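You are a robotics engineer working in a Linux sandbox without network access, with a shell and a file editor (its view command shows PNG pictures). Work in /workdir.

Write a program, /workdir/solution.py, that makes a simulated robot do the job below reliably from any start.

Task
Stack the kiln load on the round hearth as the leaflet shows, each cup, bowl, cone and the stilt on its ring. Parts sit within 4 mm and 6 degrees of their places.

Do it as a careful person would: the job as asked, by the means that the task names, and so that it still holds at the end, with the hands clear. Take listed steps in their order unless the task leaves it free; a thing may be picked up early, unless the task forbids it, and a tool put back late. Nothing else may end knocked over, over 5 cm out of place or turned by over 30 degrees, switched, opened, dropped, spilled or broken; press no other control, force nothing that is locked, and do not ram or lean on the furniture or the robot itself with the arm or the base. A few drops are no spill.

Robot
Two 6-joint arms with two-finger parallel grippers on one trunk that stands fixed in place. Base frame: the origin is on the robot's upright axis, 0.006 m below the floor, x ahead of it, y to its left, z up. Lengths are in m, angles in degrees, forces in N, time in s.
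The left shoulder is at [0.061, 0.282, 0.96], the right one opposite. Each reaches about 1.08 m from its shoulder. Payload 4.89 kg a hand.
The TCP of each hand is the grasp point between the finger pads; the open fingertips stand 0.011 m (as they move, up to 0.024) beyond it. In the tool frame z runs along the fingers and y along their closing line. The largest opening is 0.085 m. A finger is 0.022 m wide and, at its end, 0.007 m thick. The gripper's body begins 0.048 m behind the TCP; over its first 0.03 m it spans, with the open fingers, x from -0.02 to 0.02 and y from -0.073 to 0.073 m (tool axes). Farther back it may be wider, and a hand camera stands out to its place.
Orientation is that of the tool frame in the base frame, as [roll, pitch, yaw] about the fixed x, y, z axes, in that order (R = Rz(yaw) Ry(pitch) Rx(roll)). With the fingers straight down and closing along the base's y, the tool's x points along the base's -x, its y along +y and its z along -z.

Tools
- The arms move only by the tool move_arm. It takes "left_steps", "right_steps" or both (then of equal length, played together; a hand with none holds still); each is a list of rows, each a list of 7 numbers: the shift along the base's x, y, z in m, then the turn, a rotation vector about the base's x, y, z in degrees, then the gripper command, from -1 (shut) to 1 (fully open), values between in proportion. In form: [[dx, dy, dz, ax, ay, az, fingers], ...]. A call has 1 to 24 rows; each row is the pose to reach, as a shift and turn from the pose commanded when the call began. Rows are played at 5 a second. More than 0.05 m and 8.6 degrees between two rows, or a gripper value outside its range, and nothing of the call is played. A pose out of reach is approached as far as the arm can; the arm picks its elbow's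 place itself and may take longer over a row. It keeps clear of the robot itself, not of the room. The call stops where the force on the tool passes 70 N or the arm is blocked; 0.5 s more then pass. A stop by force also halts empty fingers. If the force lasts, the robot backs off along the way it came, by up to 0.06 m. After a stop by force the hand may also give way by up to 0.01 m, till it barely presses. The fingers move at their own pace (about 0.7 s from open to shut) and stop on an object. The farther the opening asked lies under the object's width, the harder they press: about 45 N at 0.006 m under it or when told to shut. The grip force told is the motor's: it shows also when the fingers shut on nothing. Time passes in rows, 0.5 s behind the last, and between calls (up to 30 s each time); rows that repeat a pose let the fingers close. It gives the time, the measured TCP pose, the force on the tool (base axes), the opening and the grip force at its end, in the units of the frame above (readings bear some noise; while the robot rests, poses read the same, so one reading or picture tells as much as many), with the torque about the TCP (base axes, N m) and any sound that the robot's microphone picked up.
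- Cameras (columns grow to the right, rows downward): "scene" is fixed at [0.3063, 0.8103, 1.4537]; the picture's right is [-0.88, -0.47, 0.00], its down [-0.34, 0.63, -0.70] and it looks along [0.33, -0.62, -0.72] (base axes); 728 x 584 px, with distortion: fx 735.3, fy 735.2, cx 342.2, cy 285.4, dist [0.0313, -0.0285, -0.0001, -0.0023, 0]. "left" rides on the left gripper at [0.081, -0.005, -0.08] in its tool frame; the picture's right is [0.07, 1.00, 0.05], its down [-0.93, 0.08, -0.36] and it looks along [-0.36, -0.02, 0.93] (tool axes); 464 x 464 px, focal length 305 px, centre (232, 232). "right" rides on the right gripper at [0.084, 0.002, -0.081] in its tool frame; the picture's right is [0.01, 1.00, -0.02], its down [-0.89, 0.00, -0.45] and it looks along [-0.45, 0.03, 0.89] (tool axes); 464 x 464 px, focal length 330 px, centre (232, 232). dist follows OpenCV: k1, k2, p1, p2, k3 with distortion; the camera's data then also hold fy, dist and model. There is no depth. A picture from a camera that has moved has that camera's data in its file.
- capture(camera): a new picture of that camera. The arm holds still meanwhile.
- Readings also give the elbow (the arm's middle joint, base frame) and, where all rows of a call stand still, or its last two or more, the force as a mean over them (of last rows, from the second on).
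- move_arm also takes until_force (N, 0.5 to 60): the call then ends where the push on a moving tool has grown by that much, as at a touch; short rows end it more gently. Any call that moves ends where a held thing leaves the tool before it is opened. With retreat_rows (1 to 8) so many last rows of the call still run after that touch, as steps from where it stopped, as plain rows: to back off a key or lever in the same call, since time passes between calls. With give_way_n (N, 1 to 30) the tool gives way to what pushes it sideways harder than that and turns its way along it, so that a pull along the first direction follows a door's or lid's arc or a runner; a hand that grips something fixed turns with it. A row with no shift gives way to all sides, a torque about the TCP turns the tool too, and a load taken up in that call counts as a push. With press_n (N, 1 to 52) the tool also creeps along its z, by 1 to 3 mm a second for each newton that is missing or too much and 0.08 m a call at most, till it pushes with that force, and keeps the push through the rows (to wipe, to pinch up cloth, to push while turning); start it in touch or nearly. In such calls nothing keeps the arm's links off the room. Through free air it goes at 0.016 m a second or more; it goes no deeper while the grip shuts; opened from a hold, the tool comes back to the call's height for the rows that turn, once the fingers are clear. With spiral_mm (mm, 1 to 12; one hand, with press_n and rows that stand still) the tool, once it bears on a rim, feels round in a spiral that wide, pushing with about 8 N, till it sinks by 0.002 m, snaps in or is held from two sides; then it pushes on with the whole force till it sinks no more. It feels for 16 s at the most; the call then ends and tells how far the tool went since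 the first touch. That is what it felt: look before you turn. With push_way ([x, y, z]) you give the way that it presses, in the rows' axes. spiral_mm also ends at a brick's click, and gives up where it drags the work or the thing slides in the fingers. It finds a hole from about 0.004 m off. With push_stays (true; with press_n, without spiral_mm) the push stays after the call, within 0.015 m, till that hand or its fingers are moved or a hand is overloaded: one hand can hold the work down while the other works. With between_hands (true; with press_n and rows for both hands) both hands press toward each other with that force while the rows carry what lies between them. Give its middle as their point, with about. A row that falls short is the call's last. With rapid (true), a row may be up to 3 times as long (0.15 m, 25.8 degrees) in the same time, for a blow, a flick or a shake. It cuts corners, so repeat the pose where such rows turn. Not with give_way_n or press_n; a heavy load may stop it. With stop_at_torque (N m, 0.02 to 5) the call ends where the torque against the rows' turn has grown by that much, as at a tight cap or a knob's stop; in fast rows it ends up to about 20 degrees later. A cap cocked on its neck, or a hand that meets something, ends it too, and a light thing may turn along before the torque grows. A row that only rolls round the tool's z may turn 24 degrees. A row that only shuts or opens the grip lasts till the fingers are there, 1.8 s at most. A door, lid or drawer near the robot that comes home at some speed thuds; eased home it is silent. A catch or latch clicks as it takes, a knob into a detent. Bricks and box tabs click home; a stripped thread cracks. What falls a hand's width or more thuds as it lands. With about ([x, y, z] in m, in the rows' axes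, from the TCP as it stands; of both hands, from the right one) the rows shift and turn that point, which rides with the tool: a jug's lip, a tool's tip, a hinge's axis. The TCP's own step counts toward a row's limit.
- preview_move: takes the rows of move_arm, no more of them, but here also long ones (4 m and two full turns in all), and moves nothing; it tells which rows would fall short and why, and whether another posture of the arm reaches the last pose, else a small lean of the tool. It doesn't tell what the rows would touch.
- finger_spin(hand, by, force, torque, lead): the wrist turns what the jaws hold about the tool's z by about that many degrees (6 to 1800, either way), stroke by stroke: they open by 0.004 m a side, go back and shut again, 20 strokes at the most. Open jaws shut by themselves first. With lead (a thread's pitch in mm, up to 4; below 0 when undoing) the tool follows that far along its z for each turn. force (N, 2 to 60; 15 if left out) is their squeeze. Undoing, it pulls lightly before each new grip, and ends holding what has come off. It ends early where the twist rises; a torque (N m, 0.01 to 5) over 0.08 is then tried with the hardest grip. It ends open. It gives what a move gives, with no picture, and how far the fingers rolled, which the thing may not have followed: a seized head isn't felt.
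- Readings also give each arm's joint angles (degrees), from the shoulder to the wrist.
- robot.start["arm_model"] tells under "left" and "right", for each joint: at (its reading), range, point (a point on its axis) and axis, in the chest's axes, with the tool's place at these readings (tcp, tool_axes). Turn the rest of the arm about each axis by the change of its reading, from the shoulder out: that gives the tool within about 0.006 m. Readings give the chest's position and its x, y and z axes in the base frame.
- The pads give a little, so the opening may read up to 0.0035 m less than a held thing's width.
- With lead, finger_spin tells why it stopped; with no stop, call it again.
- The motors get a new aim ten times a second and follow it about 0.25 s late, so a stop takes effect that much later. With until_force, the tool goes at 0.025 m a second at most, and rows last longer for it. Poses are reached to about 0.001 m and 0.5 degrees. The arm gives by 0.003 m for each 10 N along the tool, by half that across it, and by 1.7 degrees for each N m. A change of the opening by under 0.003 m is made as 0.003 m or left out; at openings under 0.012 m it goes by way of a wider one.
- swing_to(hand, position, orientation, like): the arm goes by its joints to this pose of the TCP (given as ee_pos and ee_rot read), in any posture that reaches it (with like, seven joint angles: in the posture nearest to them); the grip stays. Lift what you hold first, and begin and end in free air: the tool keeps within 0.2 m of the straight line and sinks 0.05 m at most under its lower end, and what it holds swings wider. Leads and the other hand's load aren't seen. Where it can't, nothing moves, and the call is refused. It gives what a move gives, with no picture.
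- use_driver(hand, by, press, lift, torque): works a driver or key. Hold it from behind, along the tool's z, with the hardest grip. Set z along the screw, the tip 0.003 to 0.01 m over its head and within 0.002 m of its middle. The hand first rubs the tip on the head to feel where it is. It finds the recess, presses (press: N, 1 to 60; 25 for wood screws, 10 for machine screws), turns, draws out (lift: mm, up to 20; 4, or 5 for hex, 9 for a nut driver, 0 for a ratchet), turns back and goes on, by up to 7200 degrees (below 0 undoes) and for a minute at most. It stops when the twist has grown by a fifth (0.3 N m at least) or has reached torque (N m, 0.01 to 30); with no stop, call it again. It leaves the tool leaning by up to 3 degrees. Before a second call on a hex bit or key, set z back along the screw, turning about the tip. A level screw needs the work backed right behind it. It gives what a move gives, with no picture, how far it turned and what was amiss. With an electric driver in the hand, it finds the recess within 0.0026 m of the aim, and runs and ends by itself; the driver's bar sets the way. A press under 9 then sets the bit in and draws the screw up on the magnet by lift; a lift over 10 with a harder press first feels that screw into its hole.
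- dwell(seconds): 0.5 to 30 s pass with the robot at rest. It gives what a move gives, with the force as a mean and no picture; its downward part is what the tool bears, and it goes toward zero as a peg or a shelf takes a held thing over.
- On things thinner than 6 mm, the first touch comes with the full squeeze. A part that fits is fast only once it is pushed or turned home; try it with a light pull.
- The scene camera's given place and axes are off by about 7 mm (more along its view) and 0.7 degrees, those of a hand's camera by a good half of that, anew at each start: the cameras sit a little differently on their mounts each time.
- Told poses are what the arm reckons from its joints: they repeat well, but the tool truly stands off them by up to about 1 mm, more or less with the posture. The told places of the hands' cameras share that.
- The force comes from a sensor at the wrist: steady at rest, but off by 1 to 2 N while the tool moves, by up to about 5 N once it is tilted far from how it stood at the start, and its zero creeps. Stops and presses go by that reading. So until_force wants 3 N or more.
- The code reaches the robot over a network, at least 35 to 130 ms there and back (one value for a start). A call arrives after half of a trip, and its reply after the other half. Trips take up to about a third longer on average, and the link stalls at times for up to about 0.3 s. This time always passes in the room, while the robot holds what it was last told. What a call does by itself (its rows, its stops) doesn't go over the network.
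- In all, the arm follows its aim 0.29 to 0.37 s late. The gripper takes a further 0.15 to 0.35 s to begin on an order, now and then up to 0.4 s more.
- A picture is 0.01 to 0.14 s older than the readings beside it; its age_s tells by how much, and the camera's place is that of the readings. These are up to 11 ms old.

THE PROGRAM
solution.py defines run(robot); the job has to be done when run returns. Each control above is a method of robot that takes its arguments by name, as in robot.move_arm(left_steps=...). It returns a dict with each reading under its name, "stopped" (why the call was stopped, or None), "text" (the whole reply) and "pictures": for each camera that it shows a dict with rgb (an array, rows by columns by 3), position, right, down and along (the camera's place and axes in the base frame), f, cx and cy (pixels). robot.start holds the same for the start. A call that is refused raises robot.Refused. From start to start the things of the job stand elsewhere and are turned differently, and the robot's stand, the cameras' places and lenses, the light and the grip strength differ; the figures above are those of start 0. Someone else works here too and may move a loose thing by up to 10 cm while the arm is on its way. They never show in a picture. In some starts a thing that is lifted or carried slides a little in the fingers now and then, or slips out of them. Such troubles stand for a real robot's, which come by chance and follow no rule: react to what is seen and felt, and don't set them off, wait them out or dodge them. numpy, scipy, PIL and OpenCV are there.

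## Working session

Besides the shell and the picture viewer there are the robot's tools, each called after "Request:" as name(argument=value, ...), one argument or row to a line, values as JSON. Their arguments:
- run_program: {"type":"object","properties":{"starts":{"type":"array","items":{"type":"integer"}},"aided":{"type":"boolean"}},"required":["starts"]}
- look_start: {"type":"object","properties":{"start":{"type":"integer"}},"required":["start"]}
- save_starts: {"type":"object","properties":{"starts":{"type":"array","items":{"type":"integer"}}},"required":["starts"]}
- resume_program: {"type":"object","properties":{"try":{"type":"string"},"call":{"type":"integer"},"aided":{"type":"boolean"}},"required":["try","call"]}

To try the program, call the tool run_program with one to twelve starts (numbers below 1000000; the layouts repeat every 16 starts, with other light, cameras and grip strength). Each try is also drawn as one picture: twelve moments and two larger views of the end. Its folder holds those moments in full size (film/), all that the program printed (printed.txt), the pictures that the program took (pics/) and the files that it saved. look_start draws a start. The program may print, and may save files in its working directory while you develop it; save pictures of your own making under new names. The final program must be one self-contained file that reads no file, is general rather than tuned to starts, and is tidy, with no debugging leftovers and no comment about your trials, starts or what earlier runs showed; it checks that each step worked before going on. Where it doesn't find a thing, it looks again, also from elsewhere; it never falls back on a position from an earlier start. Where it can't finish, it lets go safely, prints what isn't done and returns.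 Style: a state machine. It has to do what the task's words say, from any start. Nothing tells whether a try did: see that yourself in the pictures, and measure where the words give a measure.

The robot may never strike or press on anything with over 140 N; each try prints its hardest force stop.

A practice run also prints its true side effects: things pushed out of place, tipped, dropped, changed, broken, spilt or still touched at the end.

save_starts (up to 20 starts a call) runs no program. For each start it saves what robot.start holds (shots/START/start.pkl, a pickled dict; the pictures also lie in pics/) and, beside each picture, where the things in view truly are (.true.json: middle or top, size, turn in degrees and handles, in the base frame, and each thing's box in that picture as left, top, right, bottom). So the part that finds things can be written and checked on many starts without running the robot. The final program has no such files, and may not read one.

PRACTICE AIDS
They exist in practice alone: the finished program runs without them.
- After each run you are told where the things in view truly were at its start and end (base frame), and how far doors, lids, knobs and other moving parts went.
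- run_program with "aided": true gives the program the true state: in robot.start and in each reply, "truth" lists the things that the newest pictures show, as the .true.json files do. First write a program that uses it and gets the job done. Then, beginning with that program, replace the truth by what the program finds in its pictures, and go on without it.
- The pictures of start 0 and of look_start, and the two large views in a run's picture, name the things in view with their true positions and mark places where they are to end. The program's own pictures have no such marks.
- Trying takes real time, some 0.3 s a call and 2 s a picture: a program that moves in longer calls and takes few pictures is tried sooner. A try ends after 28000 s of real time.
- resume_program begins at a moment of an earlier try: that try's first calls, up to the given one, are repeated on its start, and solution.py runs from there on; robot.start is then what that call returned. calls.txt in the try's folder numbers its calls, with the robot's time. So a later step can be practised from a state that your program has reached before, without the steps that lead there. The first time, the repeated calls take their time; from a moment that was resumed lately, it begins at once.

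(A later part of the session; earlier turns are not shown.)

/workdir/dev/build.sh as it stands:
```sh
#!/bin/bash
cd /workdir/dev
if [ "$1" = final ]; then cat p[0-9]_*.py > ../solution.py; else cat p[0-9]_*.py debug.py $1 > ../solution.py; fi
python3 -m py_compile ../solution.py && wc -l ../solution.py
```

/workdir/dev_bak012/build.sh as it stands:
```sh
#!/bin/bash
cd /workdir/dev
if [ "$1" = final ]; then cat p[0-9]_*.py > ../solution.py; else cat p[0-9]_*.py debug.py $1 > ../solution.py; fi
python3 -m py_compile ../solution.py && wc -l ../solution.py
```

```bash
cd /workdir/dev; cat p3_shape.py
```

```text
# --------------------------------------------------------------------------
# The kit. Proportions are in kit units of about a millimetre; how long a unit
# is across and upwards is measured at run time.
# --------------------------------------------------------------------------

RING_CIRCLE, RING_RADIUS, MIDDLE_RING_RADIUS = 52.0, 25.9, 14.55
PIN_CIRCLE, HOLE_RADIUS, PIN_RADIUS, PIN_LENGTH, PEG_LENGTH = 66.0, 6.7, 5.6, 19.8, 10.0
DISC_RADIUS = {"hearth": 94.4, "shelf": 85.0}
HEARTH_HEIGHT, SHELF_THICKNESS = 30.0, 9.8


def polygon(radius, z, sides=32, x=0.0, y=0.0, first=0.0):
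    angles = np.radians(first) + np.arange(sides) * 2 * np.pi / sides
    return np.column_stack([x + radius * np.cos(angles), y + radius * np.sin(angles),
                            np.full(sides, float(z))])


def revolved(profile, **options):
    return np.array([polygon(max(radius, 0.01), z, **options) for radius, z in profile])


class Shape:
    """A mesh of stacked polygons, which tells the edges that show from a viewpoint."""

    def __init__(self, lofts):
        starts, ends, normals, triangles = [], [], [], []
        for rings in lofts:
            ahead = np.roll(rings, -1, axis=1)
            faces = unit(np.cross(ahead[:-1] - rings[1:], ahead[1:] - rings[:-1]))
            starts += [rings[1:-1], rings[:-1]]
            ends += [ahead[1:-1], rings[1:]]
            normals += [np.stack([faces[:-1], faces[1:]], axis=2),
                        np.stack([np.roll(faces, 1, axis=1), faces], axis=2)]
            triangles += [np.stack([rings[:-1], ahead[:-1], ahead[1:]], axis=2),
                          np.stack([rings[:-1], ahead[1:], rings[1:]], axis=2)]
        self.starts = np.vstack([a.reshape(-1, 3) for a in starts])
        self.spans = np.vstack([a.reshape(-1, 3) for a in ends]) - self.starts
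        self.sides = np.vstack([a.reshape(-1, 2, 3) for a in normals])
        self.sharp = (self.sides[:, 0] * self.sides[:, 1]).sum(axis=1) < 0.5
        self.triangles = np.vstack([a.reshape(-1, 3, 3) for a in triangles])

    def hidden(self, eye, points):
        corners = self.triangles - eye
        corners = corners[np.linalg.det(corners) < -1e-10]
        shares = np.einsum("pk,tkc->ptc", points - eye, np.linalg.inv(corners), optimize=True)
        return ((shares.min(axis=2) > 0) & (shares.sum(axis=2) > 1 + 0.004 / norm(eye))).any(axis=1)

    def contour(self, eye, count=120):
        """Evenly spread points on the visible outlines and creases, with their tangents."""
        facing = np.einsum("esk,ek->es", self.sides, eye - self.starts) > 0
        shown = (facing[:, 0] != facing[:, 1]) | (self.sharp & facing.all(axis=1))
        starts, spans = self.starts[shown], self.spans[shown]
        lengths = np.linalg.norm(np.cross(spans, unit(eye - starts)), axis=1)
        marks = np.cumsum(lengths)
        wanted = (np.arange(count) + 0.5) / count * marks[-1]
        edge = np.searchsorted(marks, wanted)
        points = starts[edge] + spans[edge] * ((marks[edge] - wanted) / lengths[edge])[:, None]
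        visible = ~self.hidden(eye, points)
        return points[visible], unit(spans[edge])[visible]


class Kind:
    """A sort of small part. Its frame lies in the middle of its foot, z along its axis.

    colour: the colour map in which it shows, and points that show it from any side.
    fallen: the colour map in which it shows when it has fallen, and the tilts it may rest at.
    bulk:   (radius, top) of cylinders that enclose it.
    grip:   (width, height, distance from the axis) of where the pads take it.
    period: degrees after which it looks the same, 0 if it is round.
    sure:   the quality of fit from which it counts as found; rounded rims give faint edges.
    face:   what shows of it from above, if its sides are lost in its own shadow then.
    """

    def __init__(self, name, scale, lofts, colour, fallen, bulk, grip, period=0, sure=0.72, face=None):
        self.name, self.period, self.sure = name, period, sure
        self.shape = Shape([rings * scale for rings in lofts])
        self.face = Shape([rings * scale for rings in face]) if face else self.shape
        self.colour, self.probes = colour[0], np.vstack(colour[1:]) * scale
        self.fallen_colour, *self.tilts = fallen
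        self.bulk = np.array(bulk) * scale[1:]
        self.corners = np.vstack([polygon(radius, z, 12) for radius, z in [(self.bulk[0, 0], 0), *self.bulk]])
        self.radius, self.height = self.bulk.max(axis=0)
        self.skin = np.vstack([np.unique(self.shape.starts, axis=0), 0 * UP, self.height * UP])
        self.width, self.grip_height, self.grip_offset = np.array(grip) * scale[[0, 2, 0]]
        self.middle = UP * self.height / 2

    def contour(self, eye):
        points, tangents = (self.face if unit(eye)[2] > 0.55 else self.shape).contour(eye)
        return points, tangents, np.zeros(len(points), bool)


class Disc:
    """The hearth or a shelf. Its frame lies in the middle of its top, x towards a peg or hole."""

    period, sure = 120, 0.65
    middle = np.zeros(3)

    def __init__(self, name, scale):
        self.name = name
        self.radius = DISC_RADIUS[name] * scale[0]
        self.height = (SHELF_THICKNESS if name == "shelf" else HEARTH_HEIGHT) * scale[2]
        self.width = self.height
        self.bulk = [(self.radius, 0.0)]
        self.corners = self.skin = np.vstack([polygon(self.radius, 0), polygon(self.radius, -self.height)])
        circles = [(0, 0, DISC_RADIUS[name], 48, False), (0, 0, MIDDLE_RING_RADIUS, 20, True)]
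        circles += [(RING_CIRCLE, angle, RING_RADIUS, 36, True) for angle in (60, 180, 300)]
        if name == "shelf":
            circles += [(PIN_CIRCLE, angle, HOLE_RADIUS, 8, False) for angle in (0, 120, 240)]
        self.points = scale * np.vstack([distance * heading(angle) + polygon(radius, 0, count)
                                         for distance, angle, radius, count, _ in circles])
        self.outward = np.vstack([polygon(1, 0, circle[3]) for circle in circles])
        self.lines = np.concatenate([np.full(*circle[3:]) for circle in circles])

    def contour(self, eye):
        shown = np.ones(len(self.points), bool)
        shown[:48] = ((eye - self.points) * self.outward).sum(axis=1)[:48] < 0
        return self.points[shown], np.cross(UP, self.outward[shown]), self.lines[shown]


def build_kit(across, upwards):
    """Models of all parts, for the given lengths of a kit unit."""
    scale = np.array([across, across, upwards])

    def prop(name, top):
        body = top - PIN_LENGTH
        profile = [(0, 0), (12.4, 0), (12.4, body), (PIN_RADIUS, body), (PIN_RADIUS, top - 3.7),
                   (3.9, top), (0, top)]
        return Kind(name, scale, [revolved(profile)],
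                    colour=("tan", polygon(7, body - 3, 5), polygon(3, 20, 3)), fallen=("tan lump", 90),
                    bulk=[(12.2, body), (PIN_RADIUS, top)], grip=(24.0, body - 16, 0))

    cup = [(0, 0), (15.4, 0), (18.7, 8), (20.4, 22), (20.7, 40), (20.4, 54.4), (19.4, 55.4),
           (16.9, 54.6), (16.9, 22), (15.4, 8), (12, 4.5), (0, 4)]
    bowl = [(0, 0), (15.7, 0), (21.1, 8), (23.8, 17), (24.5, 25), (24.8, 32.8), (23.8, 33.8),
            (21.3, 32.7), (21, 17), (15.7, 6), (11, 4), (0, 4)]
    pot = [(0, 0), (24.5, 0), (27.1, 6), (27.4, 16), (25.6, 25), (20.2, 33), (18.3, 38), (18.3, 42.8),
           (15, 42.6), (23, 25), (23, 8), (19, 4.5), (0, 4)]
    cone = [revolved([(0, 0), (11.1, 0), (11.1, 11.8), (9.6, 13.3), (0, 13.3)]),
            np.array([polygon(radius, z, 3, x, first=60)
                      for radius, z, x in ((8.3, 13.3, 0), (2.7, 43.3, 3.7), (0.01, 43.3, 3.7))])]
    leg = np.array([[7.8, -4.7, 0], [24.3, -4.7, 0], [24.3, 4.7, 0], [7.8, 4.7, 0], [4.6, 8, 0]])
    star = np.vstack([leg @ turn(UP * angle).T for angle in (0, 120, 240)])
    stilt, stilt_top = ([np.array([star * size + z * UP for size, z in ((1e-3, low), (1, low), (1, 10), (1e-3, 10))])]
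                        for low in (0, 9.9))

    kinds = [
        Disc("hearth", scale), Disc("shelf", scale), prop("tall prop", 87.8), prop("short prop", 74.1),
        Kind("cup", scale, [revolved(cup)], colour=("blue", polygon(16, 50, 8)), fallen=("blue", 89, 180),
             bulk=[(20.6, 55.5)], grip=(40.5, 41, 0), sure=0.64),
        Kind("bowl", scale, [revolved(bowl)], colour=("green rim", polygon(23, 33.5, 12)),
             fallen=("green lump", 72, 86, 180), bulk=[(24.7, 33.7)], grip=(48.6, 26, 0), sure=0.64),
        Kind("pot", scale, [revolved(pot)], colour=("red", polygon(22, 20, 8)), fallen=("red", 90, 108, 180),
             bulk=[(27.3, 28), (21, 43.6)], grip=(54, 19, 0), sure=0.64),
        Kind("cone", scale, cone, colour=("pink", polygon(1.5, 20, 3), polygon(1, 27, 2)),
             fallen=("pink", 94, 108), bulk=[(11.1, 13.3), (7.5, 43.4)], grip=(22, 8, 0), period=360),
        Kind("stilt", scale, stilt, colour=("white", polygon(8, 10, 12)), fallen=("white", 90, 180),
             bulk=[(24.7, 15.6)], grip=(9.2, 5, 20), period=120, sure=0.64, face=stilt_top),
    ]
    return {kind.name: kind for kind in kinds}


# --------------------------------------------------------------------------
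# Fitting models to pictures
# --------------------------------------------------------------------------

Sighting = namedtuple("Sighting", "kind pose quality")
Match = namedtuple("Match", "points pixels normals offsets weights")
FAIR_FIT, GOOD_FIT = 0.45, 0.55


def freedoms(shifts=(), turns=()):
    """Ways in which a fit may move a model: about 3 mm along, or 6 degrees about, each axis."""
    return np.array([[*(0.003 * axis), 0, 0, 0] for axis in shifts]
                    + [[0, 0, 0, *(6.0 * axis)] for axis in turns])


def sliding(kind, pose, height_free=False):
    return freedoms(np.eye(3)[:2 + height_free], [UP] if kind.period or is_fallen(pose) else [])


def outline(kind, pose, view):
    points, tangents, lines = kind.contour((view.eye - pose.p) @ pose.R)
    return placed(points, pose), tangents @ pose.R.T, lines


def in_sight(kind, pose, view, share=0.8):
    return view.shows(view.project(placed(kind.corners, pose))).mean() > share


def pixel_size(pose, views):
    return min(norm(view.eye - pose.p) / view.focal for view in views)


def match(kind, pose, view, reach):
    """Pair the model's contour with the edges within `reach` pixels of it."""
    points, tangents, lines = outline(kind, pose, view)
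    pixels, normals = view.normals(points, tangents)
    offsets, strengths = view.edges_near(pixels, normals, reach)
    weights = ramp(strengths, 5, 16)
    if lines.any():
        offsets[lines], strengths = view.edges_near(pixels[lines], normals[lines], reach, lines=True)
        weights[lines] = ramp(strengths, 1, 6)
    shown = view.shows(pixels)
    return Match(*(values[shown] for values in (points, pixels, normals, offsets, weights)))


def fit(kind, pose, views, moves, reaches=(3.5, 2.5, 2)):
    """Refine a pose on the edges. The quality is the share of the contour that is borne out."""
    quality = 0.0
    blur = max(1.0, 0.0007 / pixel_size(pose, views))
    for reach in blur * np.array(reaches):
        pivot = placed(kind.middle, pose)
        matches = [match(kind, pose, view, reach) for view in views]
        if sum(len(m.points) for m in matches) < 20:
            return Sighting(kind, pose, 0.0)
        slopes = []
        for view, m in zip(views, matches):
            motion = moves[:, None, :3] + np.cross(np.radians(moves[:, None, 3:]), m.points - pivot)
            change = (view.project(m.points + 0.01 * motion) - m.pixels) / 0.01
            slopes.append((change * m.normals).sum(axis=2).T)
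        slopes = np.vstack(slopes)
        offsets = np.concatenate([m.offsets for m in matches])
        weights = np.concatenate([m.weights for m in matches])
        step = np.zeros(len(moves))
        for spread in (reach / 2, reach / 3, 0.6 * blur, 0.5 * blur):
            weighted = slopes.T * weights / (1 + ((offsets - slopes @ step) / spread) ** 2)
            step = np.linalg.solve(weighted @ slopes + np.eye(len(moves)), weighted @ offsets)
        shift, spin = (step @ moves)[:3], turn((step @ moves)[3:])
        pose = Pose(pivot + shift + spin @ (pose.p - pivot), spin @ pose.R)
        quality = float(np.mean(weights * ramp(np.abs(offsets - slopes @ step) / blur, 1.5, 0.8)))
    return Sighting(kind, pose, quality)


def lattice(radius, step, axes=np.eye(3)[:2]):
    """Shifts on a square grid within a circle."""
    ticks = np.arange(-int(radius / step), int(radius / step) + 1) * step
    grid = np.stack(np.meshgrid(ticks, ticks), axis=-1).reshape(-1, 2)
    return grid[np.linalg.norm(grid, axis=1) <= radius + 1e-9] @ axes


def best_poses(kind, poses, shifts, views, count=1):
    """Of all poses under all shifts, those whose contours lie best on the pictures' edges."""
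    ranked = []
    for pose in poses:
        score = np.zeros(len(shifts))
        for view in views:
            points, tangents, lines = outline(kind, pose, view)
            nx, ny = view.normals(points, tangents)[1].T
            pixels = view.project(points + shifts[:, None])
            field = sample(view.edge_field, pixels)
            support = field[..., 0] * (nx * nx - ny * ny) + field[..., 1] * 2 * nx * ny
            if lines.any():
                support[:, lines] = sample(view.colour("line"), pixels[:, lines]) / 255
            score += (support * view.shows(pixels)).mean(axis=1)
        for _ in range(max(1, count // len(poses))):
            best = shifts[score.argmax()]
            ranked.append((score.max(), shifted(pose, best)))
            score[np.linalg.norm(shifts - best, axis=1) < 0.003] = -1
    return [pose for _, pose in sorted(ranked, key=lambda entry: -entry[0])[:count]]


def best_fit(kind, poses, views, moves):
    return max((fit(kind, pose, views, moves) for pose in poses), key=lambda seen: seen.quality)


def locate(kind, pose, views, radius, any_yaw=False, height_free=False):
    """Find a thing within a radius of a pose. It takes a clearly better fit to put it elsewhere."""
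    yaws = np.linspace(0, kind.period, 24, endpoint=False) if any_yaw and kind.period else [0]
    poses = [Pose(pose.p, turn(UP * yaw) @ pose.R) for yaw in yaws]
    poses = best_poses(kind, poses, lattice(radius, 2 * pixel_size(pose, views)), views, count=3)
    moves = sliding(kind, pose, height_free)
    here, elsewhere = fit(kind, pose, views, moves), best_fit(kind, poses, views, moves)
    return elsewhere if elsewhere.quality > here.quality + (0 if any_yaw else 0.1) else here


def resting(kind, axes, point):
    """The pose with these axes that rests on a point, with its middle above it."""
    pose = Pose(point - axes @ kind.middle, axes)
    return shifted(pose, UP * (point[2] - placed(kind.skin, pose)[:, 2].min()))


def locate_fallen(kind, point, views):
    """Find a fallen part near a point of a surface; it counts for a bit less than a standing one."""
    rolls = range(0, kind.period or 1, 60)
    poses = [resting(kind, toppled(yaw, tilt, roll), point) for tilt, roll in product(kind.tilts, rolls)
             for yaw in range(0, 360 if tilt < 180 else kind.period or 1, 10)]
    found = []
    for pose in best_poses(kind, poses, lattice(0.025, 0.0025), views, count=6):
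        seen = fit(kind, pose, views, sliding(kind, pose), (5, 3.5))
        turns = np.eye(3) if kind.period else [UP, seen.pose.R[:, 1]]
        seen = fit(kind, seen.pose, views, freedoms(np.eye(3), turns), (4, 3, 2.5, 2))
        settled = resting(kind, seen.pose.R, np.append(placed(kind.middle, seen.pose)[:2], point[2]))
        if (seen.pose.p - settled.p)[2] < 0.004:
            seen = fit(kind, settled, views, sliding(kind, pose))
        found.append(seen._replace(quality=0.94 * seen.quality))
    return max(found, key=lambda seen: seen.quality)


def colour_scores(kind, feet, views, fallen=False):
    """How well a part at each of these places would account for the colours seen there."""
    colour, probes, reach = kind.colour, kind.probes, kind.radius
    if fallen:
        colour, reach = kind.fallen_colour, max(kind.radius, kind.height / 2)
        probes = polygon(0.2 * kind.radius, min(kind.radius, kind.height), 4)
    halo = polygon(reach + 0.009, probes[:, 2].mean(), 6)
    total, seen = np.zeros(len(feet)), np.zeros(len(feet))
    for view in views:
        near = view.shows(view.project(feet + probes.mean(axis=0)))
        pixels = view.project(feet[near, None] + np.vstack([probes, halo]))
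        values = sample(cv2.dilate(view.colour(colour), square(3)), pixels) / 255
        shown = view.shows(pixels[:, :len(probes)]).all(axis=1)
        total[near] += shown * (values[:, :len(probes)].mean(axis=1) - 0.6 * values[:, len(probes):].mean(axis=1))
        seen[near] += shown
    return total / np.maximum(seen, 1)


def peaks(places, scores, least, spacing, most):
    found = []
    scores = scores.copy()
    while len(scores) and len(found) < most and scores.max() > least:
        crest = (apart(places, places[scores.argmax()]) < spacing / 2) & (scores > scores.max() - 0.1)
        found.append(np.array([*places[crest, :2].mean(axis=0), places[scores.argmax(), 2]]))
        scores[apart(places, found[-1]) < spacing] = 0
    return found


def nearest_views(kind, pose, views, count=3):
    showing = [view for view in views if in_sight(kind, pose, view)]
    return sorted(showing, key=lambda view: norm(view.eye - pose.p))[:count]


def detect_standing(kind, feet, views):
    """Fits of a kind at those of the places where its colour shows."""
    found = []
    for foot in peaks(feet, colour_scores(kind, feet, views), 0.4, 0.02, 14):
        chosen = nearest_views(kind, upright(foot), views)
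        if chosen:
            found.append(locate(kind, upright(foot), chosen, 0.009, any_yaw=True))
    return found


def round_patches(view):
    """The large, bright, round patches in a picture taken from above: pixel and roundness."""
    level, cell, half = view.eye[2] - 0.5, 0.003, 130
    middle = view.on_level(view.centre, level)
    ticks = np.arange(-half, half + 1) * cell
    ground = middle + np.stack([*np.meshgrid(ticks, ticks), np.zeros((len(ticks),) * 2)], axis=-1)
    red = cv2.GaussianBlur(np.log(sample(view.rgb[..., 0], view.project(ground)) + 20), (0, 0), 1)
    dx, dy = (cv2.Sobel(red, cv2.CV_32F, *order) for order in ((1, 0), (0, 1)))
    size = np.sqrt(dx * dx + dy * dy + 0.25)
    best = np.zeros_like(red)
    for radius in range(19, 52):
        x, y = np.meshgrid(*[np.arange(-radius - 1, radius + 2.0)] * 2)
        ring = ramp(np.abs(np.hypot(x, y) - radius), 1, 0)
        ring /= -ring.sum() * radius
        best = np.maximum(best, cv2.filter2D(dx / size, -1, x * ring, borderType=cv2.BORDER_CONSTANT)
                          + cv2.filter2D(dy / size, -1, y * ring, borderType=cv2.BORDER_CONSTANT))
    ground, best = ground.reshape(-1, 3), best.ravel()
    return [(view.project(p), best[apart(ground, p) < 0.01].max())
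            for p in peaks(ground, best, 0.55, 0.08, 5)]


def find_disc_row(views):
    """Rough middles of the right shelf, the hearth and the left shelf, or None."""
    patches = [(view, *patch) for view in views for patch in round_patches(view)]
    if len(patches) < 4:
        return None
    roundness = np.array([patch[2] for patch in patches])

    def spots(z):
        return np.array([view.on_level(pixel, z) for view, pixel, _ in patches])

    def agreement(z):
        return ramp(apart(spots(z)[:, None], spots(z)), 0.04, 0).sum() - len(patches)

    level = max(np.arange(0.55, 1.0, 0.004), key=agreement)
    if agreement(level) < 1:
        return None
    discs = sorted(peaks(spots(level), roundness, 0, 0.1, 8), key=lambda p: p[1])
    rows = [row for row in combinations(discs, 3)
            if all(0.16 < apart(row[1], end) < 0.42 for end in row[::2])
            and angle_between(row[1] - row[0], row[2] - row[1]) < 50]
    return max(rows, default=None,
               key=lambda row: sum(roundness[apart(spots(level), p) < 0.06].max() for p in row))


def adjust(discs, across, sightings):
    """Fit the discs' poses, the kit's size and the cameras' seats to all pictures at once.

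    sightings: (view, index of the disc, its model points in kit units, Match).
    """
    cameras = list(dict.fromkeys(view.camera for view, *_ in sightings))
    seat_spread = np.tile([0.005] * 3 + [0.4] * 3, len(cameras))

    def unpack(x):
        for camera, trim in zip(cameras, x[13:].reshape(-1, 6)):
            camera.seat = Pose(trim[:3].copy(), turn(trim[3:]))
        return [upright(row[:3], row[3]) for row in x[:12].reshape(3, 4)], x[12]

    def misfit(x):
        poses, size = unpack(x)
        errors = [m.weights * (((view.project(placed(points * size, poses[i])) - m.pixels)
                                * m.normals).sum(axis=1) - m.offsets)
                  for view, i, points, m in sightings]
        return np.concatenate([*errors, x[13:] / seat_spread])

    first = np.concatenate([*([*disc.p, yaw_of(disc)] for disc in discs), [across], 0 * seat_spread])
    sizes = np.concatenate([np.tile([0.001] * 3 + [1], 3), [1e-5], seat_spread / 4])
    return unpack(least_squares(misfit, first, x_scale=sizes, loss="soft_l1", f_scale=0.4, max_nfev=25).x)


def calibrate(row, views):
    """From rough middles: the three discs' poses and the length of a kit unit across."""
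    names = ("shelf", "hearth", "shelf")

    def sight(across, i, view, radius):
        disc = Disc(names[i], np.full(3, across))
        return locate(disc, upright(row[i]), [view], radius, any_yaw=True, height_free=True)

    pairs = [(i, view) for i, view in product(range(3), views)
             if view.shows(view.project(row[i] + polygon(0.07, 0, 8))).mean() > 0.8]
    if {i for i, _ in pairs} != {0, 1, 2}:
        return None
    closest = min(pairs, key=lambda pair: apart(pair[1].eye, row[pair[0]]) + (pair[0] == 1))
    trials = [(sight(across, *closest, 0.016), across) for across in np.arange(0.82e-3, 1.32e-3, 0.05e-3)]
    seen, across = max(trials, key=lambda trial: trial[0].quality)
    across *= (closest[1].eye - row[closest[0]])[2] / (closest[1].eye - seen.pose.p)[2]
    discs, sightings = [None] * 3, []
    for i, view in pairs:
        seen = sight(across, i, view, 0.02)
        yaw = yaw_of(discs[i] or seen.pose)
        yaw += wrap(yaw_of(seen.pose) - yaw, Disc.period)
        seen = fit(seen.kind, upright(seen.pose.p, yaw), [view], sliding(seen.kind, seen.pose, True))
        if seen.quality > GOOD_FIT:
            m = match(seen.kind, seen.pose, view, 2)
            sightings.append((view, i, placed(m.points, inverse(seen.pose)) / across, m))
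            discs[i] = seen.pose
    counts = Counter(view.camera for view in {view for view, *_ in sightings})
    if any(disc is None for disc in discs) or len(counts) < 2 or min(counts.values()) < 5:
        return None
    return adjust(discs, across, sightings)
```

```bash
cd /workdir/dev; ./build.sh; grep -c "OWN DROP" ../solution.py; df -h /workdir | tail -1
```

```text
2370 ../solution.py
0
/dev/vda        252G  6.6G   75G   9% /
```

Request:
run_program(
  starts=[36,37,38,39,40,41,42,43,44,45,46,47],
)

```text
start 36: the program ran to its end; ended at 977 s after 403 calls; force stops 0; side effects: none; picture: runs/015_start36/film.png
truly, at the start (base frame, m): witness cone middle [0.706, -0.445, 0.823], turned -36.0 degrees; raw-glazed cup middle [0.619, -0.461, 0.83], turned -24.0 degrees; tall kiln prop middle [0.986, 0.219, 0.847], turned 82.0 degrees; raw-glazed cup middle [0.676, 0.039, 0.83], turned -74.0 degrees; tall kiln prop middle [0.707, -0.265, 0.847], turned 30.0 degrees; raw-glazed cup middle [0.697, -0.622, 0.83], turned 41.0 degrees; tall kiln prop middle [0.735, 0.093, 0.847], turned -110.0 degrees; kiln shelf middle [0.944, 0.029, 0.843], turned -134.0 degrees; witness cone middle [0.653, -0.092, 0.823], turned 180.0 degrees; raw-glazed bowl middle [0.602, -0.349, 0.818], turned -18.0 degrees; short kiln prop middle [0.572, -0.621, 0.839], turned -112.0 degrees; raw-glazed bowl middle [0.709, -0.148, 0.818], turned 167.0 degrees; short kiln prop middle [0.69, 0.219, 0.839], turned 159.0 degrees; raw-glazed bowl middle [0.756, 0.199, 0.818], turned 130.0 degrees; short kiln prop middle [0.588, -0.549, 0.839], turned 32.0 degrees; kiln shelf middle [0.842, -0.545, 0.843], turned -81.0 degrees
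truly, at the end (base frame, m): witness cone middle [0.869, -0.206, 0.854], turned -80.0 degrees; raw-glazed cup middle [0.814, -0.22, 0.861], turned 5.0 degrees; tall kiln prop middle [0.819, -0.154, 0.878], turned 66.0 degrees; raw-glazed cup middle [0.908, -0.248, 0.861], turned 70.0 degrees; tall kiln prop middle [0.849, -0.276, 0.878], turned -141.0 degrees; kiln shelf middle [0.87, -0.207, 0.909], turned 163.0 degrees; raw-glazed bowl middle [0.909, -0.247, 0.932], turned -4.0 degrees; short kiln prop middle [0.82, -0.155, 0.953], turned -69.0 degrees; short kiln prop middle [0.94, -0.19, 0.953], turned 128.0 degrees; raw-glazed bowl middle [0.814, -0.22, 0.932], turned 114.0 degrees; short kiln prop middle [0.849, -0.276, 0.953], turned 60.0 degrees; kiln shelf middle [0.87, -0.206, 0.977], turned -76.0 degrees; kiln stilt middle [0.873, -0.205, 0.99], turned -77.0 degrees; raw-glazed pot middle [0.869, -0.205, 1.021], turned -10.0 degrees; mould foot middle [0.803, 0.526, 0.815], turned -131.0 degrees
The kiln load is stacked.
calls 403 pics 100 real 917 s

start 37: the program ran to its end; ended at 938 s after 400 calls; force stops 0; side effects: none; picture: runs/015_start37/film.png
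truly, at the start (base frame, m): witness cone middle [0.672, 0.246, 0.712], turned 49.0 degrees; raw-glazed cup middle [0.675, 0.332, 0.718], turned -53.0 degrees; tall kiln prop middle [0.632, 0.369, 0.733], turned -135.0 degrees; raw-glazed cup middle [0.739, 0.247, 0.718], turned 22.0 degrees; tall kiln prop middle [0.773, 0.157, 0.733], turned 2.0 degrees; raw-glazed cup middle [0.764, -0.077, 0.718], turned -122.0 degrees; tall kiln prop middle [0.735, 0.374, 0.733], turned 106.0 degrees; kiln shelf middle [0.87, 0.397, 0.73], turned -99.0 degrees; witness cone middle [0.822, -0.114, 0.712], turned -160.0 degrees; raw-glazed bowl middle [0.779, 0.001, 0.707], turned 18.0 degrees; short kiln prop middle [0.874, -0.194, 0.726], turned 81.0 degrees; raw-glazed bowl middle [0.711, 0.47, 0.707], turned 127.0 degrees; short kiln prop middle [0.829, -0.225, 0.726], turned -163.0 degrees; raw-glazed bowl middle [0.766, -0.198, 0.707], turned 107.0 degrees; short kiln prop middle [0.837, -0.036, 0.726], turned 105.0 degrees; kiln shelf middle [1.012, -0.051, 0.73], turned -52.0 degrees
truly, at the end (base frame, m): raw-glazed cup middle [0.875, 0.196, 0.746], turned -70.0 degrees; tall kiln prop middle [0.998, 0.16, 0.761], turned -151.0 degrees; raw-glazed cup middle [0.942, 0.125, 0.746], turned 36.0 degrees; tall kiln prop middle [0.878, 0.13, 0.761], turned 89.0 degrees; kiln shelf middle [0.93, 0.18, 0.789], turned -106.0 degrees; witness cone middle [0.929, 0.18, 0.74], turned -107.0 degrees; raw-glazed bowl middle [0.943, 0.126, 0.81], turned 32.0 degrees; short kiln prop middle [0.878, 0.13, 0.829], turned 90.0 degrees; short kiln prop middle [0.913, 0.25, 0.829], turned -89.0 degrees; raw-glazed bowl middle [0.876, 0.195, 0.81], turned 135.0 degrees; short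 kiln prop middle [0.998, 0.16, 0.829], turned 119.0 degrees; kiln shelf middle [0.93, 0.181, 0.851], turned 14.0 degrees; kiln stilt middle [0.933, 0.179, 0.863], turned -106.0 degrees; raw-glazed pot middle [0.93, 0.181, 0.89], turned 81.0 degrees; mould foot middle [0.576, 0.71, 0.704], turned -40.0 degrees; mould collar middle [0.663, 0.583, 0.7], turned -108.0 degrees
The kiln load is stacked.
calls 400 pics 102 real 917 s

start 38: the program ran to its end; ended at 1071 s after 434 calls; force stops 0; side effects: none; picture: runs/015_start38/film.png
truly, at the start (base frame, m): witness cone middle [0.536, -0.421, 0.74], turned -176.0 degrees; raw-glazed cup middle [0.659, 0.059, 0.745], turned 180.0 degrees; tall kiln prop middle [0.598, -0.199, 0.76], turned 32.0 degrees; raw-glazed cup middle [0.74, 0.074, 0.745], turned -136.0 degrees; tall kiln prop middle [0.633, -0.033, 0.76], turned 114.0 degrees; raw-glazed cup middle [0.622, -0.295, 0.745], turned -15.0 degrees; tall kiln prop middle [0.741, 0.143, 0.76], turned 1.0 degrees; kiln shelf middle [0.909, 0.073, 0.758], turned -119.0 degrees; witness cone middle [0.61, -0.515, 0.74], turned -129.0 degrees; raw-glazed bowl middle [0.961, -0.154, 0.736], turned -74.0 degrees; short kiln prop middle [0.796, 0.307, 0.753], turned -111.0 degrees; raw-glazed bowl middle [0.589, -0.459, 0.736], turned 62.0 degrees; short kiln prop middle [0.645, -0.36, 0.753], turned -132.0 degrees; raw-glazed bowl middle [0.662, -0.192, 0.736], turned 160.0 degrees; short kiln prop middle [0.775, 0.238, 0.753], turned -83.0 degrees; kiln shelf middle [0.773, -0.405, 0.758], turned -72.0 degrees
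truly, at the end (base frame, m): raw-glazed cup middle [0.838, -0.089, 0.771], turned -142.0 degrees; tall kiln prop middle [0.782, -0.071, 0.785], turned 107.0 degrees; raw-glazed cup middle [0.755, -0.125, 0.771], turned 53.0 degrees; tall kiln prop middle [0.874, -0.137, 0.785], turned -19.0 degrees; kiln shelf middle [0.809, -0.13, 0.812], turned -96.0 degrees; witness cone middle [0.809, -0.131, 0.766], turned -94.0 degrees; raw-glazed bowl middle [0.758, -0.126, 0.831], turned -109.0 degrees; short kiln prop middle [0.781, -0.07, 0.849], turned -163.0 degrees; short kiln prop middle [0.875, -0.137, 0.849], turned -107.0 degrees; raw-glazed bowl middle [0.839, -0.088, 0.831], turned 170.0 degrees; short kiln prop middle [0.771, -0.184, 0.849], turned -89.0 degrees; kiln shelf middle [0.809, -0.13, 0.869], turned -96.0 degrees; kiln stilt middle [0.813, -0.131, 0.88], turned -95.0 degrees; raw-glazed pot middle [0.808, -0.13, 0.905], turned -33.0 degrees
The kiln load is stacked.
calls 434 pics 106 real 986 s

start 39: the program ran to its end; ended at 1006 s after 410 calls; force stops 0; side effects: none; picture: runs/015_start39/film.png
truly, at the start (base frame, m): witness cone middle [0.721, -0.024, 0.741], turned 108.0 degrees; raw-glazed cup middle [0.603, 0.215, 0.746], turned -98.0 degrees; tall kiln prop middle [0.611, 0.464, 0.761], turned 85.0 degrees; raw-glazed cup middle [0.551, 0.437, 0.746], turned 77.0 degrees; tall kiln prop middle [0.709, 0.103, 0.761], turned -85.0 degrees; raw-glazed cup middle [0.704, 0.182, 0.746], turned -149.0 degrees; tall kiln prop middle [0.649, 0.439, 0.761], turned 81.0 degrees; kiln shelf middle [0.835, 0.369, 0.759], turned -90.0 degrees; witness cone middle [0.654, -0.119, 0.741], turned -109.0 degrees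; raw-glazed bowl middle [0.744, -0.251, 0.736], turned 124.0 degrees; short kiln prop middle [0.816, -0.282, 0.754], turned 178.0 degrees; raw-glazed bowl middle [0.704, -0.12, 0.736], turned -160.0 degrees; short kiln prop middle [0.681, -0.215, 0.754], turned -59.0 degrees; raw-glazed bowl middle [0.605, 0.349, 0.736], turned 135.0 degrees; short kiln prop middle [0.766, -0.306, 0.754], turned 30.0 degrees; kiln shelf middle [0.908, -0.127, 0.759], turned -69.0 degrees
truly, at the end (base frame, m): tall kiln prop middle [0.838, 0.099, 0.787], turned 60.0 degrees; raw-glazed cup middle [0.88, 0.06, 0.773], turned -159.0 degrees; tall kiln prop middle [0.939, 0.053, 0.787], turned -49.0 degrees; kiln shelf middle [0.902, 0.104, 0.873], turned -145.0 degrees; raw-glazed bowl middle [0.881, 0.061, 0.834], turned 99.0 degrees; short kiln prop middle [0.838, 0.099, 0.852], turned -162.0 degrees; short kiln prop middle [0.928, 0.163, 0.852], turned -23.0 degrees; short kiln prop middle [0.939, 0.052, 0.852], turned 50.0 degrees; kiln shelf middle [0.902, 0.106, 0.814], turned -25.0 degrees; kiln stilt middle [0.903, 0.107, 0.884], turned -26.0 degrees; raw-glazed pot middle [0.902, 0.104, 0.91], turned -71.0 degrees; mould foot middle [0.548, 0.654, 0.736], turned -93.0 degrees; mould collar middle [0.639, 0.531, 0.73], turned -94.0 degrees; mould half middle [0.7, 0.706, 0.749], turned -29.0 degrees; clamp bar middle [0.536, 0.896, 0.728], turned -88.0 degrees
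The kiln load is stacked.
calls 410 pics 103 real 955 s

start 40: the program ran to its end; ended at 1003 s after 404 calls; force stops 0; side effects: none; picture: runs/015_start40/film.png
truly, at the start (base frame, m): witness cone middle [0.785, 0.142, 0.736], turned 105.0 degrees; raw-glazed cup middle [0.562, -0.383, 0.741], turned -111.0 degrees; tall kiln prop middle [0.764, -0.008, 0.758], turned -89.0 degrees; raw-glazed cup middle [0.615, -0.271, 0.741], turned -123.0 degrees; tall kiln prop middle [0.871, 0.295, 0.758], turned -17.0 degrees; raw-glazed cup middle [0.622, -0.107, 0.741], turned -88.0 degrees; tall kiln prop middle [0.624, -0.47, 0.758], turned -159.0 degrees; kiln shelf middle [0.909, 0.105, 0.752], turned -136.0 degrees; witness cone middle [0.695, -0.19, 0.736], turned 146.0 degrees; raw-glazed bowl middle [0.733, 0.252, 0.731], turned 16.0 degrees; short kiln prop middle [0.693, 0.141, 0.751], turned -100.0 degrees; raw-glazed bowl middle [0.566, -0.454, 0.731], turned 167.0 degrees; short kiln prop middle [0.656, -0.334, 0.751], turned -84.0 degrees; raw-glazed bowl middle [0.668, 0.067, 0.731], turned -97.0 degrees; short kiln prop middle [0.757, 0.315, 0.751], turned -92.0 degrees; kiln shelf middle [0.822, -0.413, 0.752], turned -91.0 degrees
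truly, at the end (base frame, m): raw-glazed cup middle [0.8, -0.137, 0.771], turned -95.0 degrees; raw-glazed cup middle [0.892, -0.135, 0.771], turned -86.0 degrees; tall kiln prop middle [0.846, -0.095, 0.787], turned -113.0 degrees; kiln shelf middle [0.848, -0.162, 0.882], turned -118.0 degrees; raw-glazed bowl middle [0.801, -0.139, 0.839], turned -12.0 degrees; short kiln prop middle [0.908, -0.195, 0.859], turned -129.0 degrees; short kiln prop middle [0.846, -0.095, 0.859], turned -67.0 degrees; short kiln prop middle [0.79, -0.198, 0.859], turned -135.0 degrees; kiln shelf middle [0.848, -0.162, 0.817], turned -118.0 degrees; kiln stilt middle [0.851, -0.165, 0.895], turned -118.0 degrees; raw-glazed pot middle [0.849, -0.163, 0.923], turned -105.0 degrees
The kiln load is stacked.
calls 404 pics 100 real 971 s

start 41: the program ran to its end; ended at 968 s after 417 calls; force stops 0; side effects: none; picture: runs/015_start41/film.png
truly, at the start (base frame, m): witness cone middle [0.636, 0.307, 0.667], turned 82.0 degrees; raw-glazed cup middle [0.71, 0.131, 0.672], turned 112.0 degrees; tall kiln prop middle [0.727, -0.091, 0.686], turned -61.0 degrees; raw-glazed cup middle [0.751, 0.059, 0.672], turned -150.0 degrees; tall kiln prop middle [0.623, 0.223, 0.686], turned 137.0 degrees; raw-glazed cup middle [0.646, 0.384, 0.672], turned 113.0 degrees; tall kiln prop middle [0.785, -0.103, 0.686], turned 57.0 degrees; kiln shelf middle [0.877, 0.358, 0.684], turned -106.0 degrees; witness cone middle [0.758, -0.035, 0.667], turned 176.0 degrees; raw-glazed bowl middle [0.705, 0.328, 0.662], turned -148.0 degrees; short kiln prop middle [0.859, -0.232, 0.68], turned -88.0 degrees; raw-glazed bowl middle [0.745, -0.171, 0.662], turned 101.0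 degrees; short kiln prop middle [0.627, 0.437, 0.68], turned 89.0 degrees; raw-glazed bowl middle [0.776, -0.243, 0.662], turned -29.0 degrees; short kiln prop middle [0.813, -0.134, 0.68], turned -50.0 degrees; kiln shelf middle [0.966, -0.139, 0.684], turned -51.0 degrees
truly, at the end (base frame, m): raw-glazed cup middle [0.949, 0.104, 0.698], turned 106.0 degrees; tall kiln prop middle [0.891, 0.083, 0.712], turned 35.0 degrees; kiln shelf middle [0.916, 0.146, 0.797], turned -82.0 degrees; short kiln prop middle [0.891, 0.083, 0.776], turned -81.0 degrees; raw-glazed bowl middle [0.948, 0.104, 0.758], turned 108.0 degrees; short kiln prop middle [0.983, 0.156, 0.776], turned 67.0 degrees; short kiln prop middle [0.874, 0.199, 0.776], turned 33.0 degrees; kiln shelf middle [0.916, 0.146, 0.739], turned -82.0 degrees; kiln stilt middle [0.915, 0.142, 0.808], turned 158.0 degrees; raw-glazed pot middle [0.917, 0.146, 0.834], turned 49.0 degrees; mould foot middle [0.586, 0.683, 0.661], turned -66.0 degrees
The kiln load is stacked.
calls 417 pics 105 real 975 s

start 42: the program ran to its end; ended at 1124 s after 437 calls; force stops 0; side effects: none; picture: runs/015_start42/film.png
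truly, at the start (base frame, m): witness cone middle [0.755, -0.146, 0.664], turned 43.0 degrees; raw-glazed cup middle [0.754, -0.044, 0.67], turned -133.0 degrees; tall kiln prop middle [0.829, -0.207, 0.685], turned 103.0 degrees; raw-glazed cup middle [0.768, 0.198, 0.67], turned 140.0 degrees; tall kiln prop middle [0.914, 0.409, 0.685], turned 146.0 degrees; raw-glazed cup middle [0.735, -0.322, 0.67], turned 146.0 degrees; tall kiln prop middle [0.925, -0.416, 0.685], turned -58.0 degrees; kiln shelf middle [0.972, 0.189, 0.682], turned -98.0 degrees; witness cone middle [0.768, 0.019, 0.664], turned -63.0 degrees; raw-glazed bowl middle [0.71, 0.227, 0.66], turned 173.0 degrees; short kiln prop middle [0.739, 0.307, 0.678], turned -31.0 degrees; raw-glazed bowl middle [0.803, -0.289, 0.66], turned 180.0 degrees; short kiln prop middle [0.782, 0.288, 0.678], turned -87.0 degrees; raw-glazed bowl middle [0.845, -0.388, 0.66], turned -171.0 degrees; short kiln prop middle [0.8, -0.358, 0.678], turned -99.0 degrees; kiln shelf middle [0.964, -0.279, 0.682], turned -52.0 degrees
truly, at the end (base frame, m): raw-glazed cup middle [0.879, 0.009, 0.697], turned 121.0 degrees; tall kiln prop middle [0.935, 0.017, 0.712], turned 127.0 degrees; tall kiln prop middle [0.841, -0.029, 0.712], turned -33.0 degrees; kiln shelf middle [0.901, -0.034, 0.739], turned -154.0 degrees; short kiln prop middle [0.935, 0.017, 0.778], turned -79.0 degrees; raw-glazed bowl middle [0.88, 0.009, 0.759], turned -169.0 degrees; short kiln prop middle [0.84, -0.03, 0.778], turned -106.0 degrees; short kiln prop middle [0.928, -0.088, 0.778], turned -73.0 degrees; kiln shelf middle [0.902, -0.034, 0.799], turned -33.0 degrees; kiln stilt middle [0.903, -0.031, 0.811], turned -33.0 degrees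; raw-glazed pot middle [0.902, -0.034, 0.837], turned -128.0 degrees
The kiln load is stacked.
calls 437 pics 108 real 1044 s

start 43: the program ran to its end; ended at 972 s after 413 calls; force stops 0; side effects: none; picture: runs/015_start43/film.png
truly, at the start (base frame, m): witness cone middle [0.726, 0.183, 0.77], turned 63.0 degrees; raw-glazed cup middle [0.716, -0.142, 0.776], turned -140.0 degrees; tall kiln prop middle [0.703, -0.259, 0.793], turned 138.0 degrees; raw-glazed cup middle [0.728, -0.204, 0.776], turned -108.0 degrees; tall kiln prop middle [0.681, -0.006, 0.793], turned -86.0 degrees; raw-glazed cup middle [0.662, -0.303, 0.776], turned 173.0 degrees; tall kiln prop middle [0.827, 0.288, 0.793], turned -122.0 degrees; kiln shelf middle [0.97, 0.164, 0.79], turned -122.0 degrees; witness cone middle [0.73, -0.002, 0.77], turned -62.0 degrees; raw-glazed bowl middle [0.637, -0.212, 0.765], turned 0.0 degrees; short kiln prop middle [0.799, 0.052, 0.786], turned -54.0 degrees; raw-glazed bowl middle [0.643, -0.058, 0.765], turned -159.0 degrees; short kiln prop middle [0.786, 0.151, 0.786], turned -62.0 degrees; raw-glazed bowl middle [0.707, -0.458, 0.765], turned 175.0 degrees; short kiln prop middle [0.609, -0.387, 0.786], turned 90.0 degrees; kiln shelf middle [0.907, -0.36, 0.79], turned -57.0 degrees
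truly, at the end (base frame, m): tall kiln prop middle [1.014, -0.088, 0.824], turned 155.0 degrees; raw-glazed cup middle [0.88, -0.128, 0.807], turned -107.0 degrees; raw-glazed cup middle [0.954, -0.05, 0.807], turned -170.0 degrees; tall kiln prop middle [0.883, -0.056, 0.824], turned -165.0 degrees; kiln shelf middle [0.941, -0.11, 0.922], turned 167.0 degrees; raw-glazed bowl middle [0.88, -0.128, 0.877], turned 2.0 degrees; short kiln prop middle [1.015, -0.088, 0.898], turned -67.0 degrees; short kiln prop middle [0.883, -0.055, 0.898], turned -60.0 degrees; raw-glazed bowl middle [0.955, -0.051, 0.877], turned -153.0 degrees; short kiln prop middle [0.922, -0.187, 0.898], turned 107.0 degrees; kiln shelf middle [0.94, -0.11, 0.855], turned -73.0 degrees; kiln stilt middle [0.939, -0.107, 0.935], turned 47.0 degrees; raw-glazed pot middle [0.941, -0.109, 0.965], turned 54.0 degrees
The kiln load is stacked.
calls 413 pics 109 real 962 s

start 44: the program ran to its end; ended at 939 s after 392 calls; force stops 0; side effects: none; picture: runs/015_start44/film.png
truly, at the start (base frame, m): witness cone middle [0.724, -0.514, 0.743], turned -130.0 degrees; raw-glazed cup middle [0.722, -0.339, 0.749], turned 146.0 degrees; tall kiln prop middle [0.73, -0.605, 0.766], turned -45.0 degrees; raw-glazed cup middle [0.675, -0.382, 0.749], turned 76.0 degrees; tall kiln prop middle [0.813, -0.031, 0.766], turned -41.0 degrees; raw-glazed cup middle [0.763, -0.262, 0.749], turned 69.0 degrees; tall kiln prop middle [0.763, 0.017, 0.766], turned 97.0 degrees; kiln shelf middle [1.018, -0.022, 0.762], turned -117.0 degrees; witness cone middle [0.654, -0.651, 0.743], turned -177.0 degrees; raw-glazed bowl middle [0.844, 0.089, 0.738], turned -85.0 degrees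; short kiln prop middle [0.74, -0.441, 0.759], turned -175.0 degrees; raw-glazed bowl middle [0.861, 0.187, 0.738], turned 15.0 degrees; short kiln prop middle [0.793, 0.135, 0.759], turned -16.0 degrees; raw-glazed bowl middle [0.659, -0.572, 0.738], turned 91.0 degrees; short kiln prop middle [0.783, -0.177, 0.759], turned -71.0 degrees; kiln shelf middle [0.887, -0.555, 0.762], turned -70.0 degrees
truly, at the end (base frame, m): raw-glazed cup middle [0.967, -0.282, 0.78], turned 96.0 degrees; tall kiln prop middle [0.912, -0.239, 0.797], turned -68.0 degrees; raw-glazed cup middle [0.864, -0.289, 0.78], turned 58.0 degrees; kiln shelf middle [0.918, -0.316, 0.896], turned -116.0 degrees; short kiln prop middle [0.986, -0.349, 0.872], turned -170.0 degrees; raw-glazed bowl middle [0.864, -0.29, 0.851], turned -11.0 degrees; short kiln prop middle [0.912, -0.239, 0.872], turned -42.0 degrees; raw-glazed bowl middle [0.967, -0.282, 0.851], turned 126.0 degrees; short kiln prop middle [0.855, -0.358, 0.872], turned -83.0 degrees; kiln shelf middle [0.918, -0.316, 0.828], turned -116.0 degrees; kiln stilt middle [0.917, -0.31, 0.91], turned 4.0 degrees; raw-glazed pot middle [0.918, -0.317, 0.94], turned -27.0 degrees
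The kiln load is stacked.
calls 392 pics 101 real 905 s

start 45: the program ran to its end; ended at 1295 s after 481 calls; force stops 0; side effects: none; picture: runs/015_start45/film.png
truly, at the start (base frame, m): witness cone middle [0.735, 0.113, 0.802], turned -89.0 degrees; raw-glazed cup middle [0.645, 0.12, 0.808], turned -94.0 degrees; tall kiln prop middle [0.657, 0.197, 0.825], turned 106.0 degrees; raw-glazed cup middle [0.805, 0.417, 0.808], turned -24.0 degrees; tall kiln prop middle [0.718, -0.254, 0.825], turned -5.0 degrees; raw-glazed cup middle [0.71, -0.162, 0.808], turned 21.0 degrees; tall kiln prop middle [0.757, 0.392, 0.825], turned -156.0 degrees; kiln shelf middle [0.92, 0.268, 0.822], turned -127.0 degrees; witness cone middle [0.655, -0.14, 0.802], turned 151.0 degrees; raw-glazed bowl middle [0.67, -0.335, 0.796], turned -65.0 degrees; short kiln prop middle [0.766, -0.322, 0.817], turned 180.0 degrees; raw-glazed bowl middle [0.643, -0.07, 0.796], turned -41.0 degrees; short kiln prop middle [0.656, 0.31, 0.817], turned 95.0 degrees; raw-glazed bowl middle [0.741, -0.406, 0.796], turned 172.0 degrees; short kiln prop middle [0.721, 0.239, 0.817], turned 102.0 degrees; kiln shelf middle [0.943, -0.276, 0.822], turned -75.0 degrees
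truly, at the end (base frame, m): tall kiln prop middle [0.818, -0.037, 0.856], turned 83.0 degrees; raw-glazed cup middle [0.856, 0.015, 0.839], turned 24.0 degrees; tall kiln prop middle [0.918, 0.032, 0.856], turned 179.0 degrees; kiln shelf middle [0.888, -0.033, 0.955], turned -145.0 degrees; short kiln prop middle [0.817, -0.038, 0.931], turned -164.0 degrees; raw-glazed bowl middle [0.855, 0.014, 0.91], turned -36.0 degrees; short kiln prop middle [0.928, -0.092, 0.931], turned 70.0 degrees; short kiln prop middle [0.919, 0.032, 0.931], turned 173.0 degrees; kiln shelf middle [0.888, -0.032, 0.887], turned -25.0 degrees; kiln stilt middle [0.89, -0.037, 0.968], turned -145.0 degrees; raw-glazed pot middle [0.889, -0.034, 0.998], turned -93.0 degrees; mould collar middle [0.707, 0.516, 0.788], turned -82.0 degrees
GRASP: stopped in row 5 (right hand): the held thing left the tool
GRASP: stopped in row 6 (left hand): the held thing left the tool
GRASP: stopped in row 5 (right hand): the held thing left the tool
The kiln load is stacked.
calls 481 pics 123 real 1211 s

start 46: the program ran to its end; ended at 1058 s after 430 calls; force stops 0; side effects: none; picture: runs/015_start46/film.png
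truly, at the start (base frame, m): witness cone middle [0.787, 0.209, 0.753], turned 156.0 degrees; raw-glazed cup middle [0.701, 0.181, 0.758], turned -139.0 degrees; tall kiln prop middle [0.737, 0.235, 0.773], turned -150.0 degrees; raw-glazed cup middle [0.54, -0.031, 0.758], turned 86.0 degrees; tall kiln prop middle [0.856, 0.229, 0.773], turned 178.0 degrees; raw-glazed cup middle [0.453, -0.091, 0.758], turned 120.0 degrees; tall kiln prop middle [0.942, 0.329, 0.773], turned 41.0 degrees; kiln shelf middle [0.908, 0.1, 0.77], turned -173.0 degrees; witness cone middle [0.38, -0.087, 0.753], turned -71.0 degrees; raw-glazed bowl middle [0.579, 0.086, 0.748], turned -109.0 degrees; short kiln prop middle [0.818, 0.337, 0.766], turned 126.0 degrees; raw-glazed bowl middle [0.471, -0.004, 0.748], turned -147.0 degrees; short kiln prop middle [0.805, 0.249, 0.766], turned 103.0 degrees; raw-glazed bowl middle [0.409, -0.136, 0.748], turned 122.0 degrees; short kiln prop middle [0.541, 0.034, 0.766], turned -41.0 degrees; kiln shelf middle [0.618, -0.218, 0.77], turned -130.0 degrees
truly, at the end (base frame, m): raw-glazed cup middle [0.821, -0.055, 0.785], turned -148.0 degrees; raw-glazed cup middle [0.737, -0.016, 0.785], turned 91.0 degrees; tall kiln prop middle [0.796, 0.003, 0.799], turned 16.0 degrees; kiln shelf middle [0.769, -0.061, 0.885], turned -144.0 degrees; raw-glazed bowl middle [0.736, -0.017, 0.846], turned -88.0 degrees; short kiln prop middle [0.796, 0.003, 0.864], turned 101.0 degrees; short kiln prop middle [0.7, -0.067, 0.864], turned 78.0 degrees; raw-glazed bowl middle [0.822, -0.054, 0.846], turned 112.0 degrees; short kiln prop middle [0.808, -0.116, 0.864], turned -49.0 degrees; kiln shelf middle [0.768, -0.06, 0.826], turned -144.0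 degrees; kiln stilt middle [0.77, -0.057, 0.896], turned -24.0 degrees; raw-glazed pot middle [0.769, -0.061, 0.922], turned -145.0 degrees
The kiln load is stacked.
calls 430 pics 106 real 999 s

start 47: the program ran to its end; ended at 1092 s after 432 calls; force stops 0; side effects: none; picture: runs/015_start47/film.png
truly, at the start (base frame, m): witness cone middle [0.646, -0.273, 0.787], turned -171.0 degrees; raw-glazed cup middle [0.679, -0.106, 0.793], turned 32.0 degrees; tall kiln prop middle [0.643, -0.524, 0.809], turned -36.0 degrees; raw-glazed cup middle [0.557, -0.419, 0.793], turned -19.0 degrees; tall kiln prop middle [0.878, 0.251, 0.809], turned -148.0 degrees; raw-glazed cup middle [0.67, 0.049, 0.793], turned 44.0 degrees; tall kiln prop middle [0.666, -0.331, 0.809], turned 70.0 degrees; kiln shelf middle [0.917, 0.065, 0.807], turned -143.0 degrees; witness cone middle [0.709, 0.225, 0.787], turned -80.0 degrees; raw-glazed bowl middle [0.592, -0.184, 0.782], turned 4.0 degrees; short kiln prop middle [0.769, 0.273, 0.802], turned -55.0 degrees; raw-glazed bowl middle [0.6, -0.32, 0.782], turned 167.0 degrees; short kiln prop middle [0.647, -0.432, 0.802], turned -87.0 degrees; raw-glazed bowl middle [0.535, -0.505, 0.782], turned -27.0 degrees; short kiln prop middle [0.736, -0.02, 0.802], turned 138.0 degrees; kiln shelf middle [0.796, -0.467, 0.807], turned -73.0 degrees
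truly, at the end (base frame, m): raw-glazed cup middle [0.836, -0.088, 0.823], turned 8.0 degrees; tall kiln prop middle [0.772, -0.106, 0.84], turned -166.0 degrees; tall kiln prop middle [0.899, -0.112, 0.84], turned 82.0 degrees; kiln shelf middle [0.833, -0.146, 0.938], turned 177.0 degrees; short kiln prop middle [0.771, -0.107, 0.914], turned -87.0 degrees; raw-glazed bowl middle [0.836, -0.088, 0.893], turned -166.0 degrees; short kiln prop middle [0.899, -0.113, 0.914], turned -60.0 degrees; short kiln prop middle [0.829, -0.22, 0.914], turned 120.0 degrees; kiln shelf middle [0.834, -0.146, 0.871], turned -63.0 degrees; kiln stilt middle [0.833, -0.151, 0.951], turned 177.0 degrees; raw-glazed pot middle [0.832, -0.146, 0.981], turned 86.0 degrees
The kiln load is stacked.
calls 432 pics 107 real 1045 s
```

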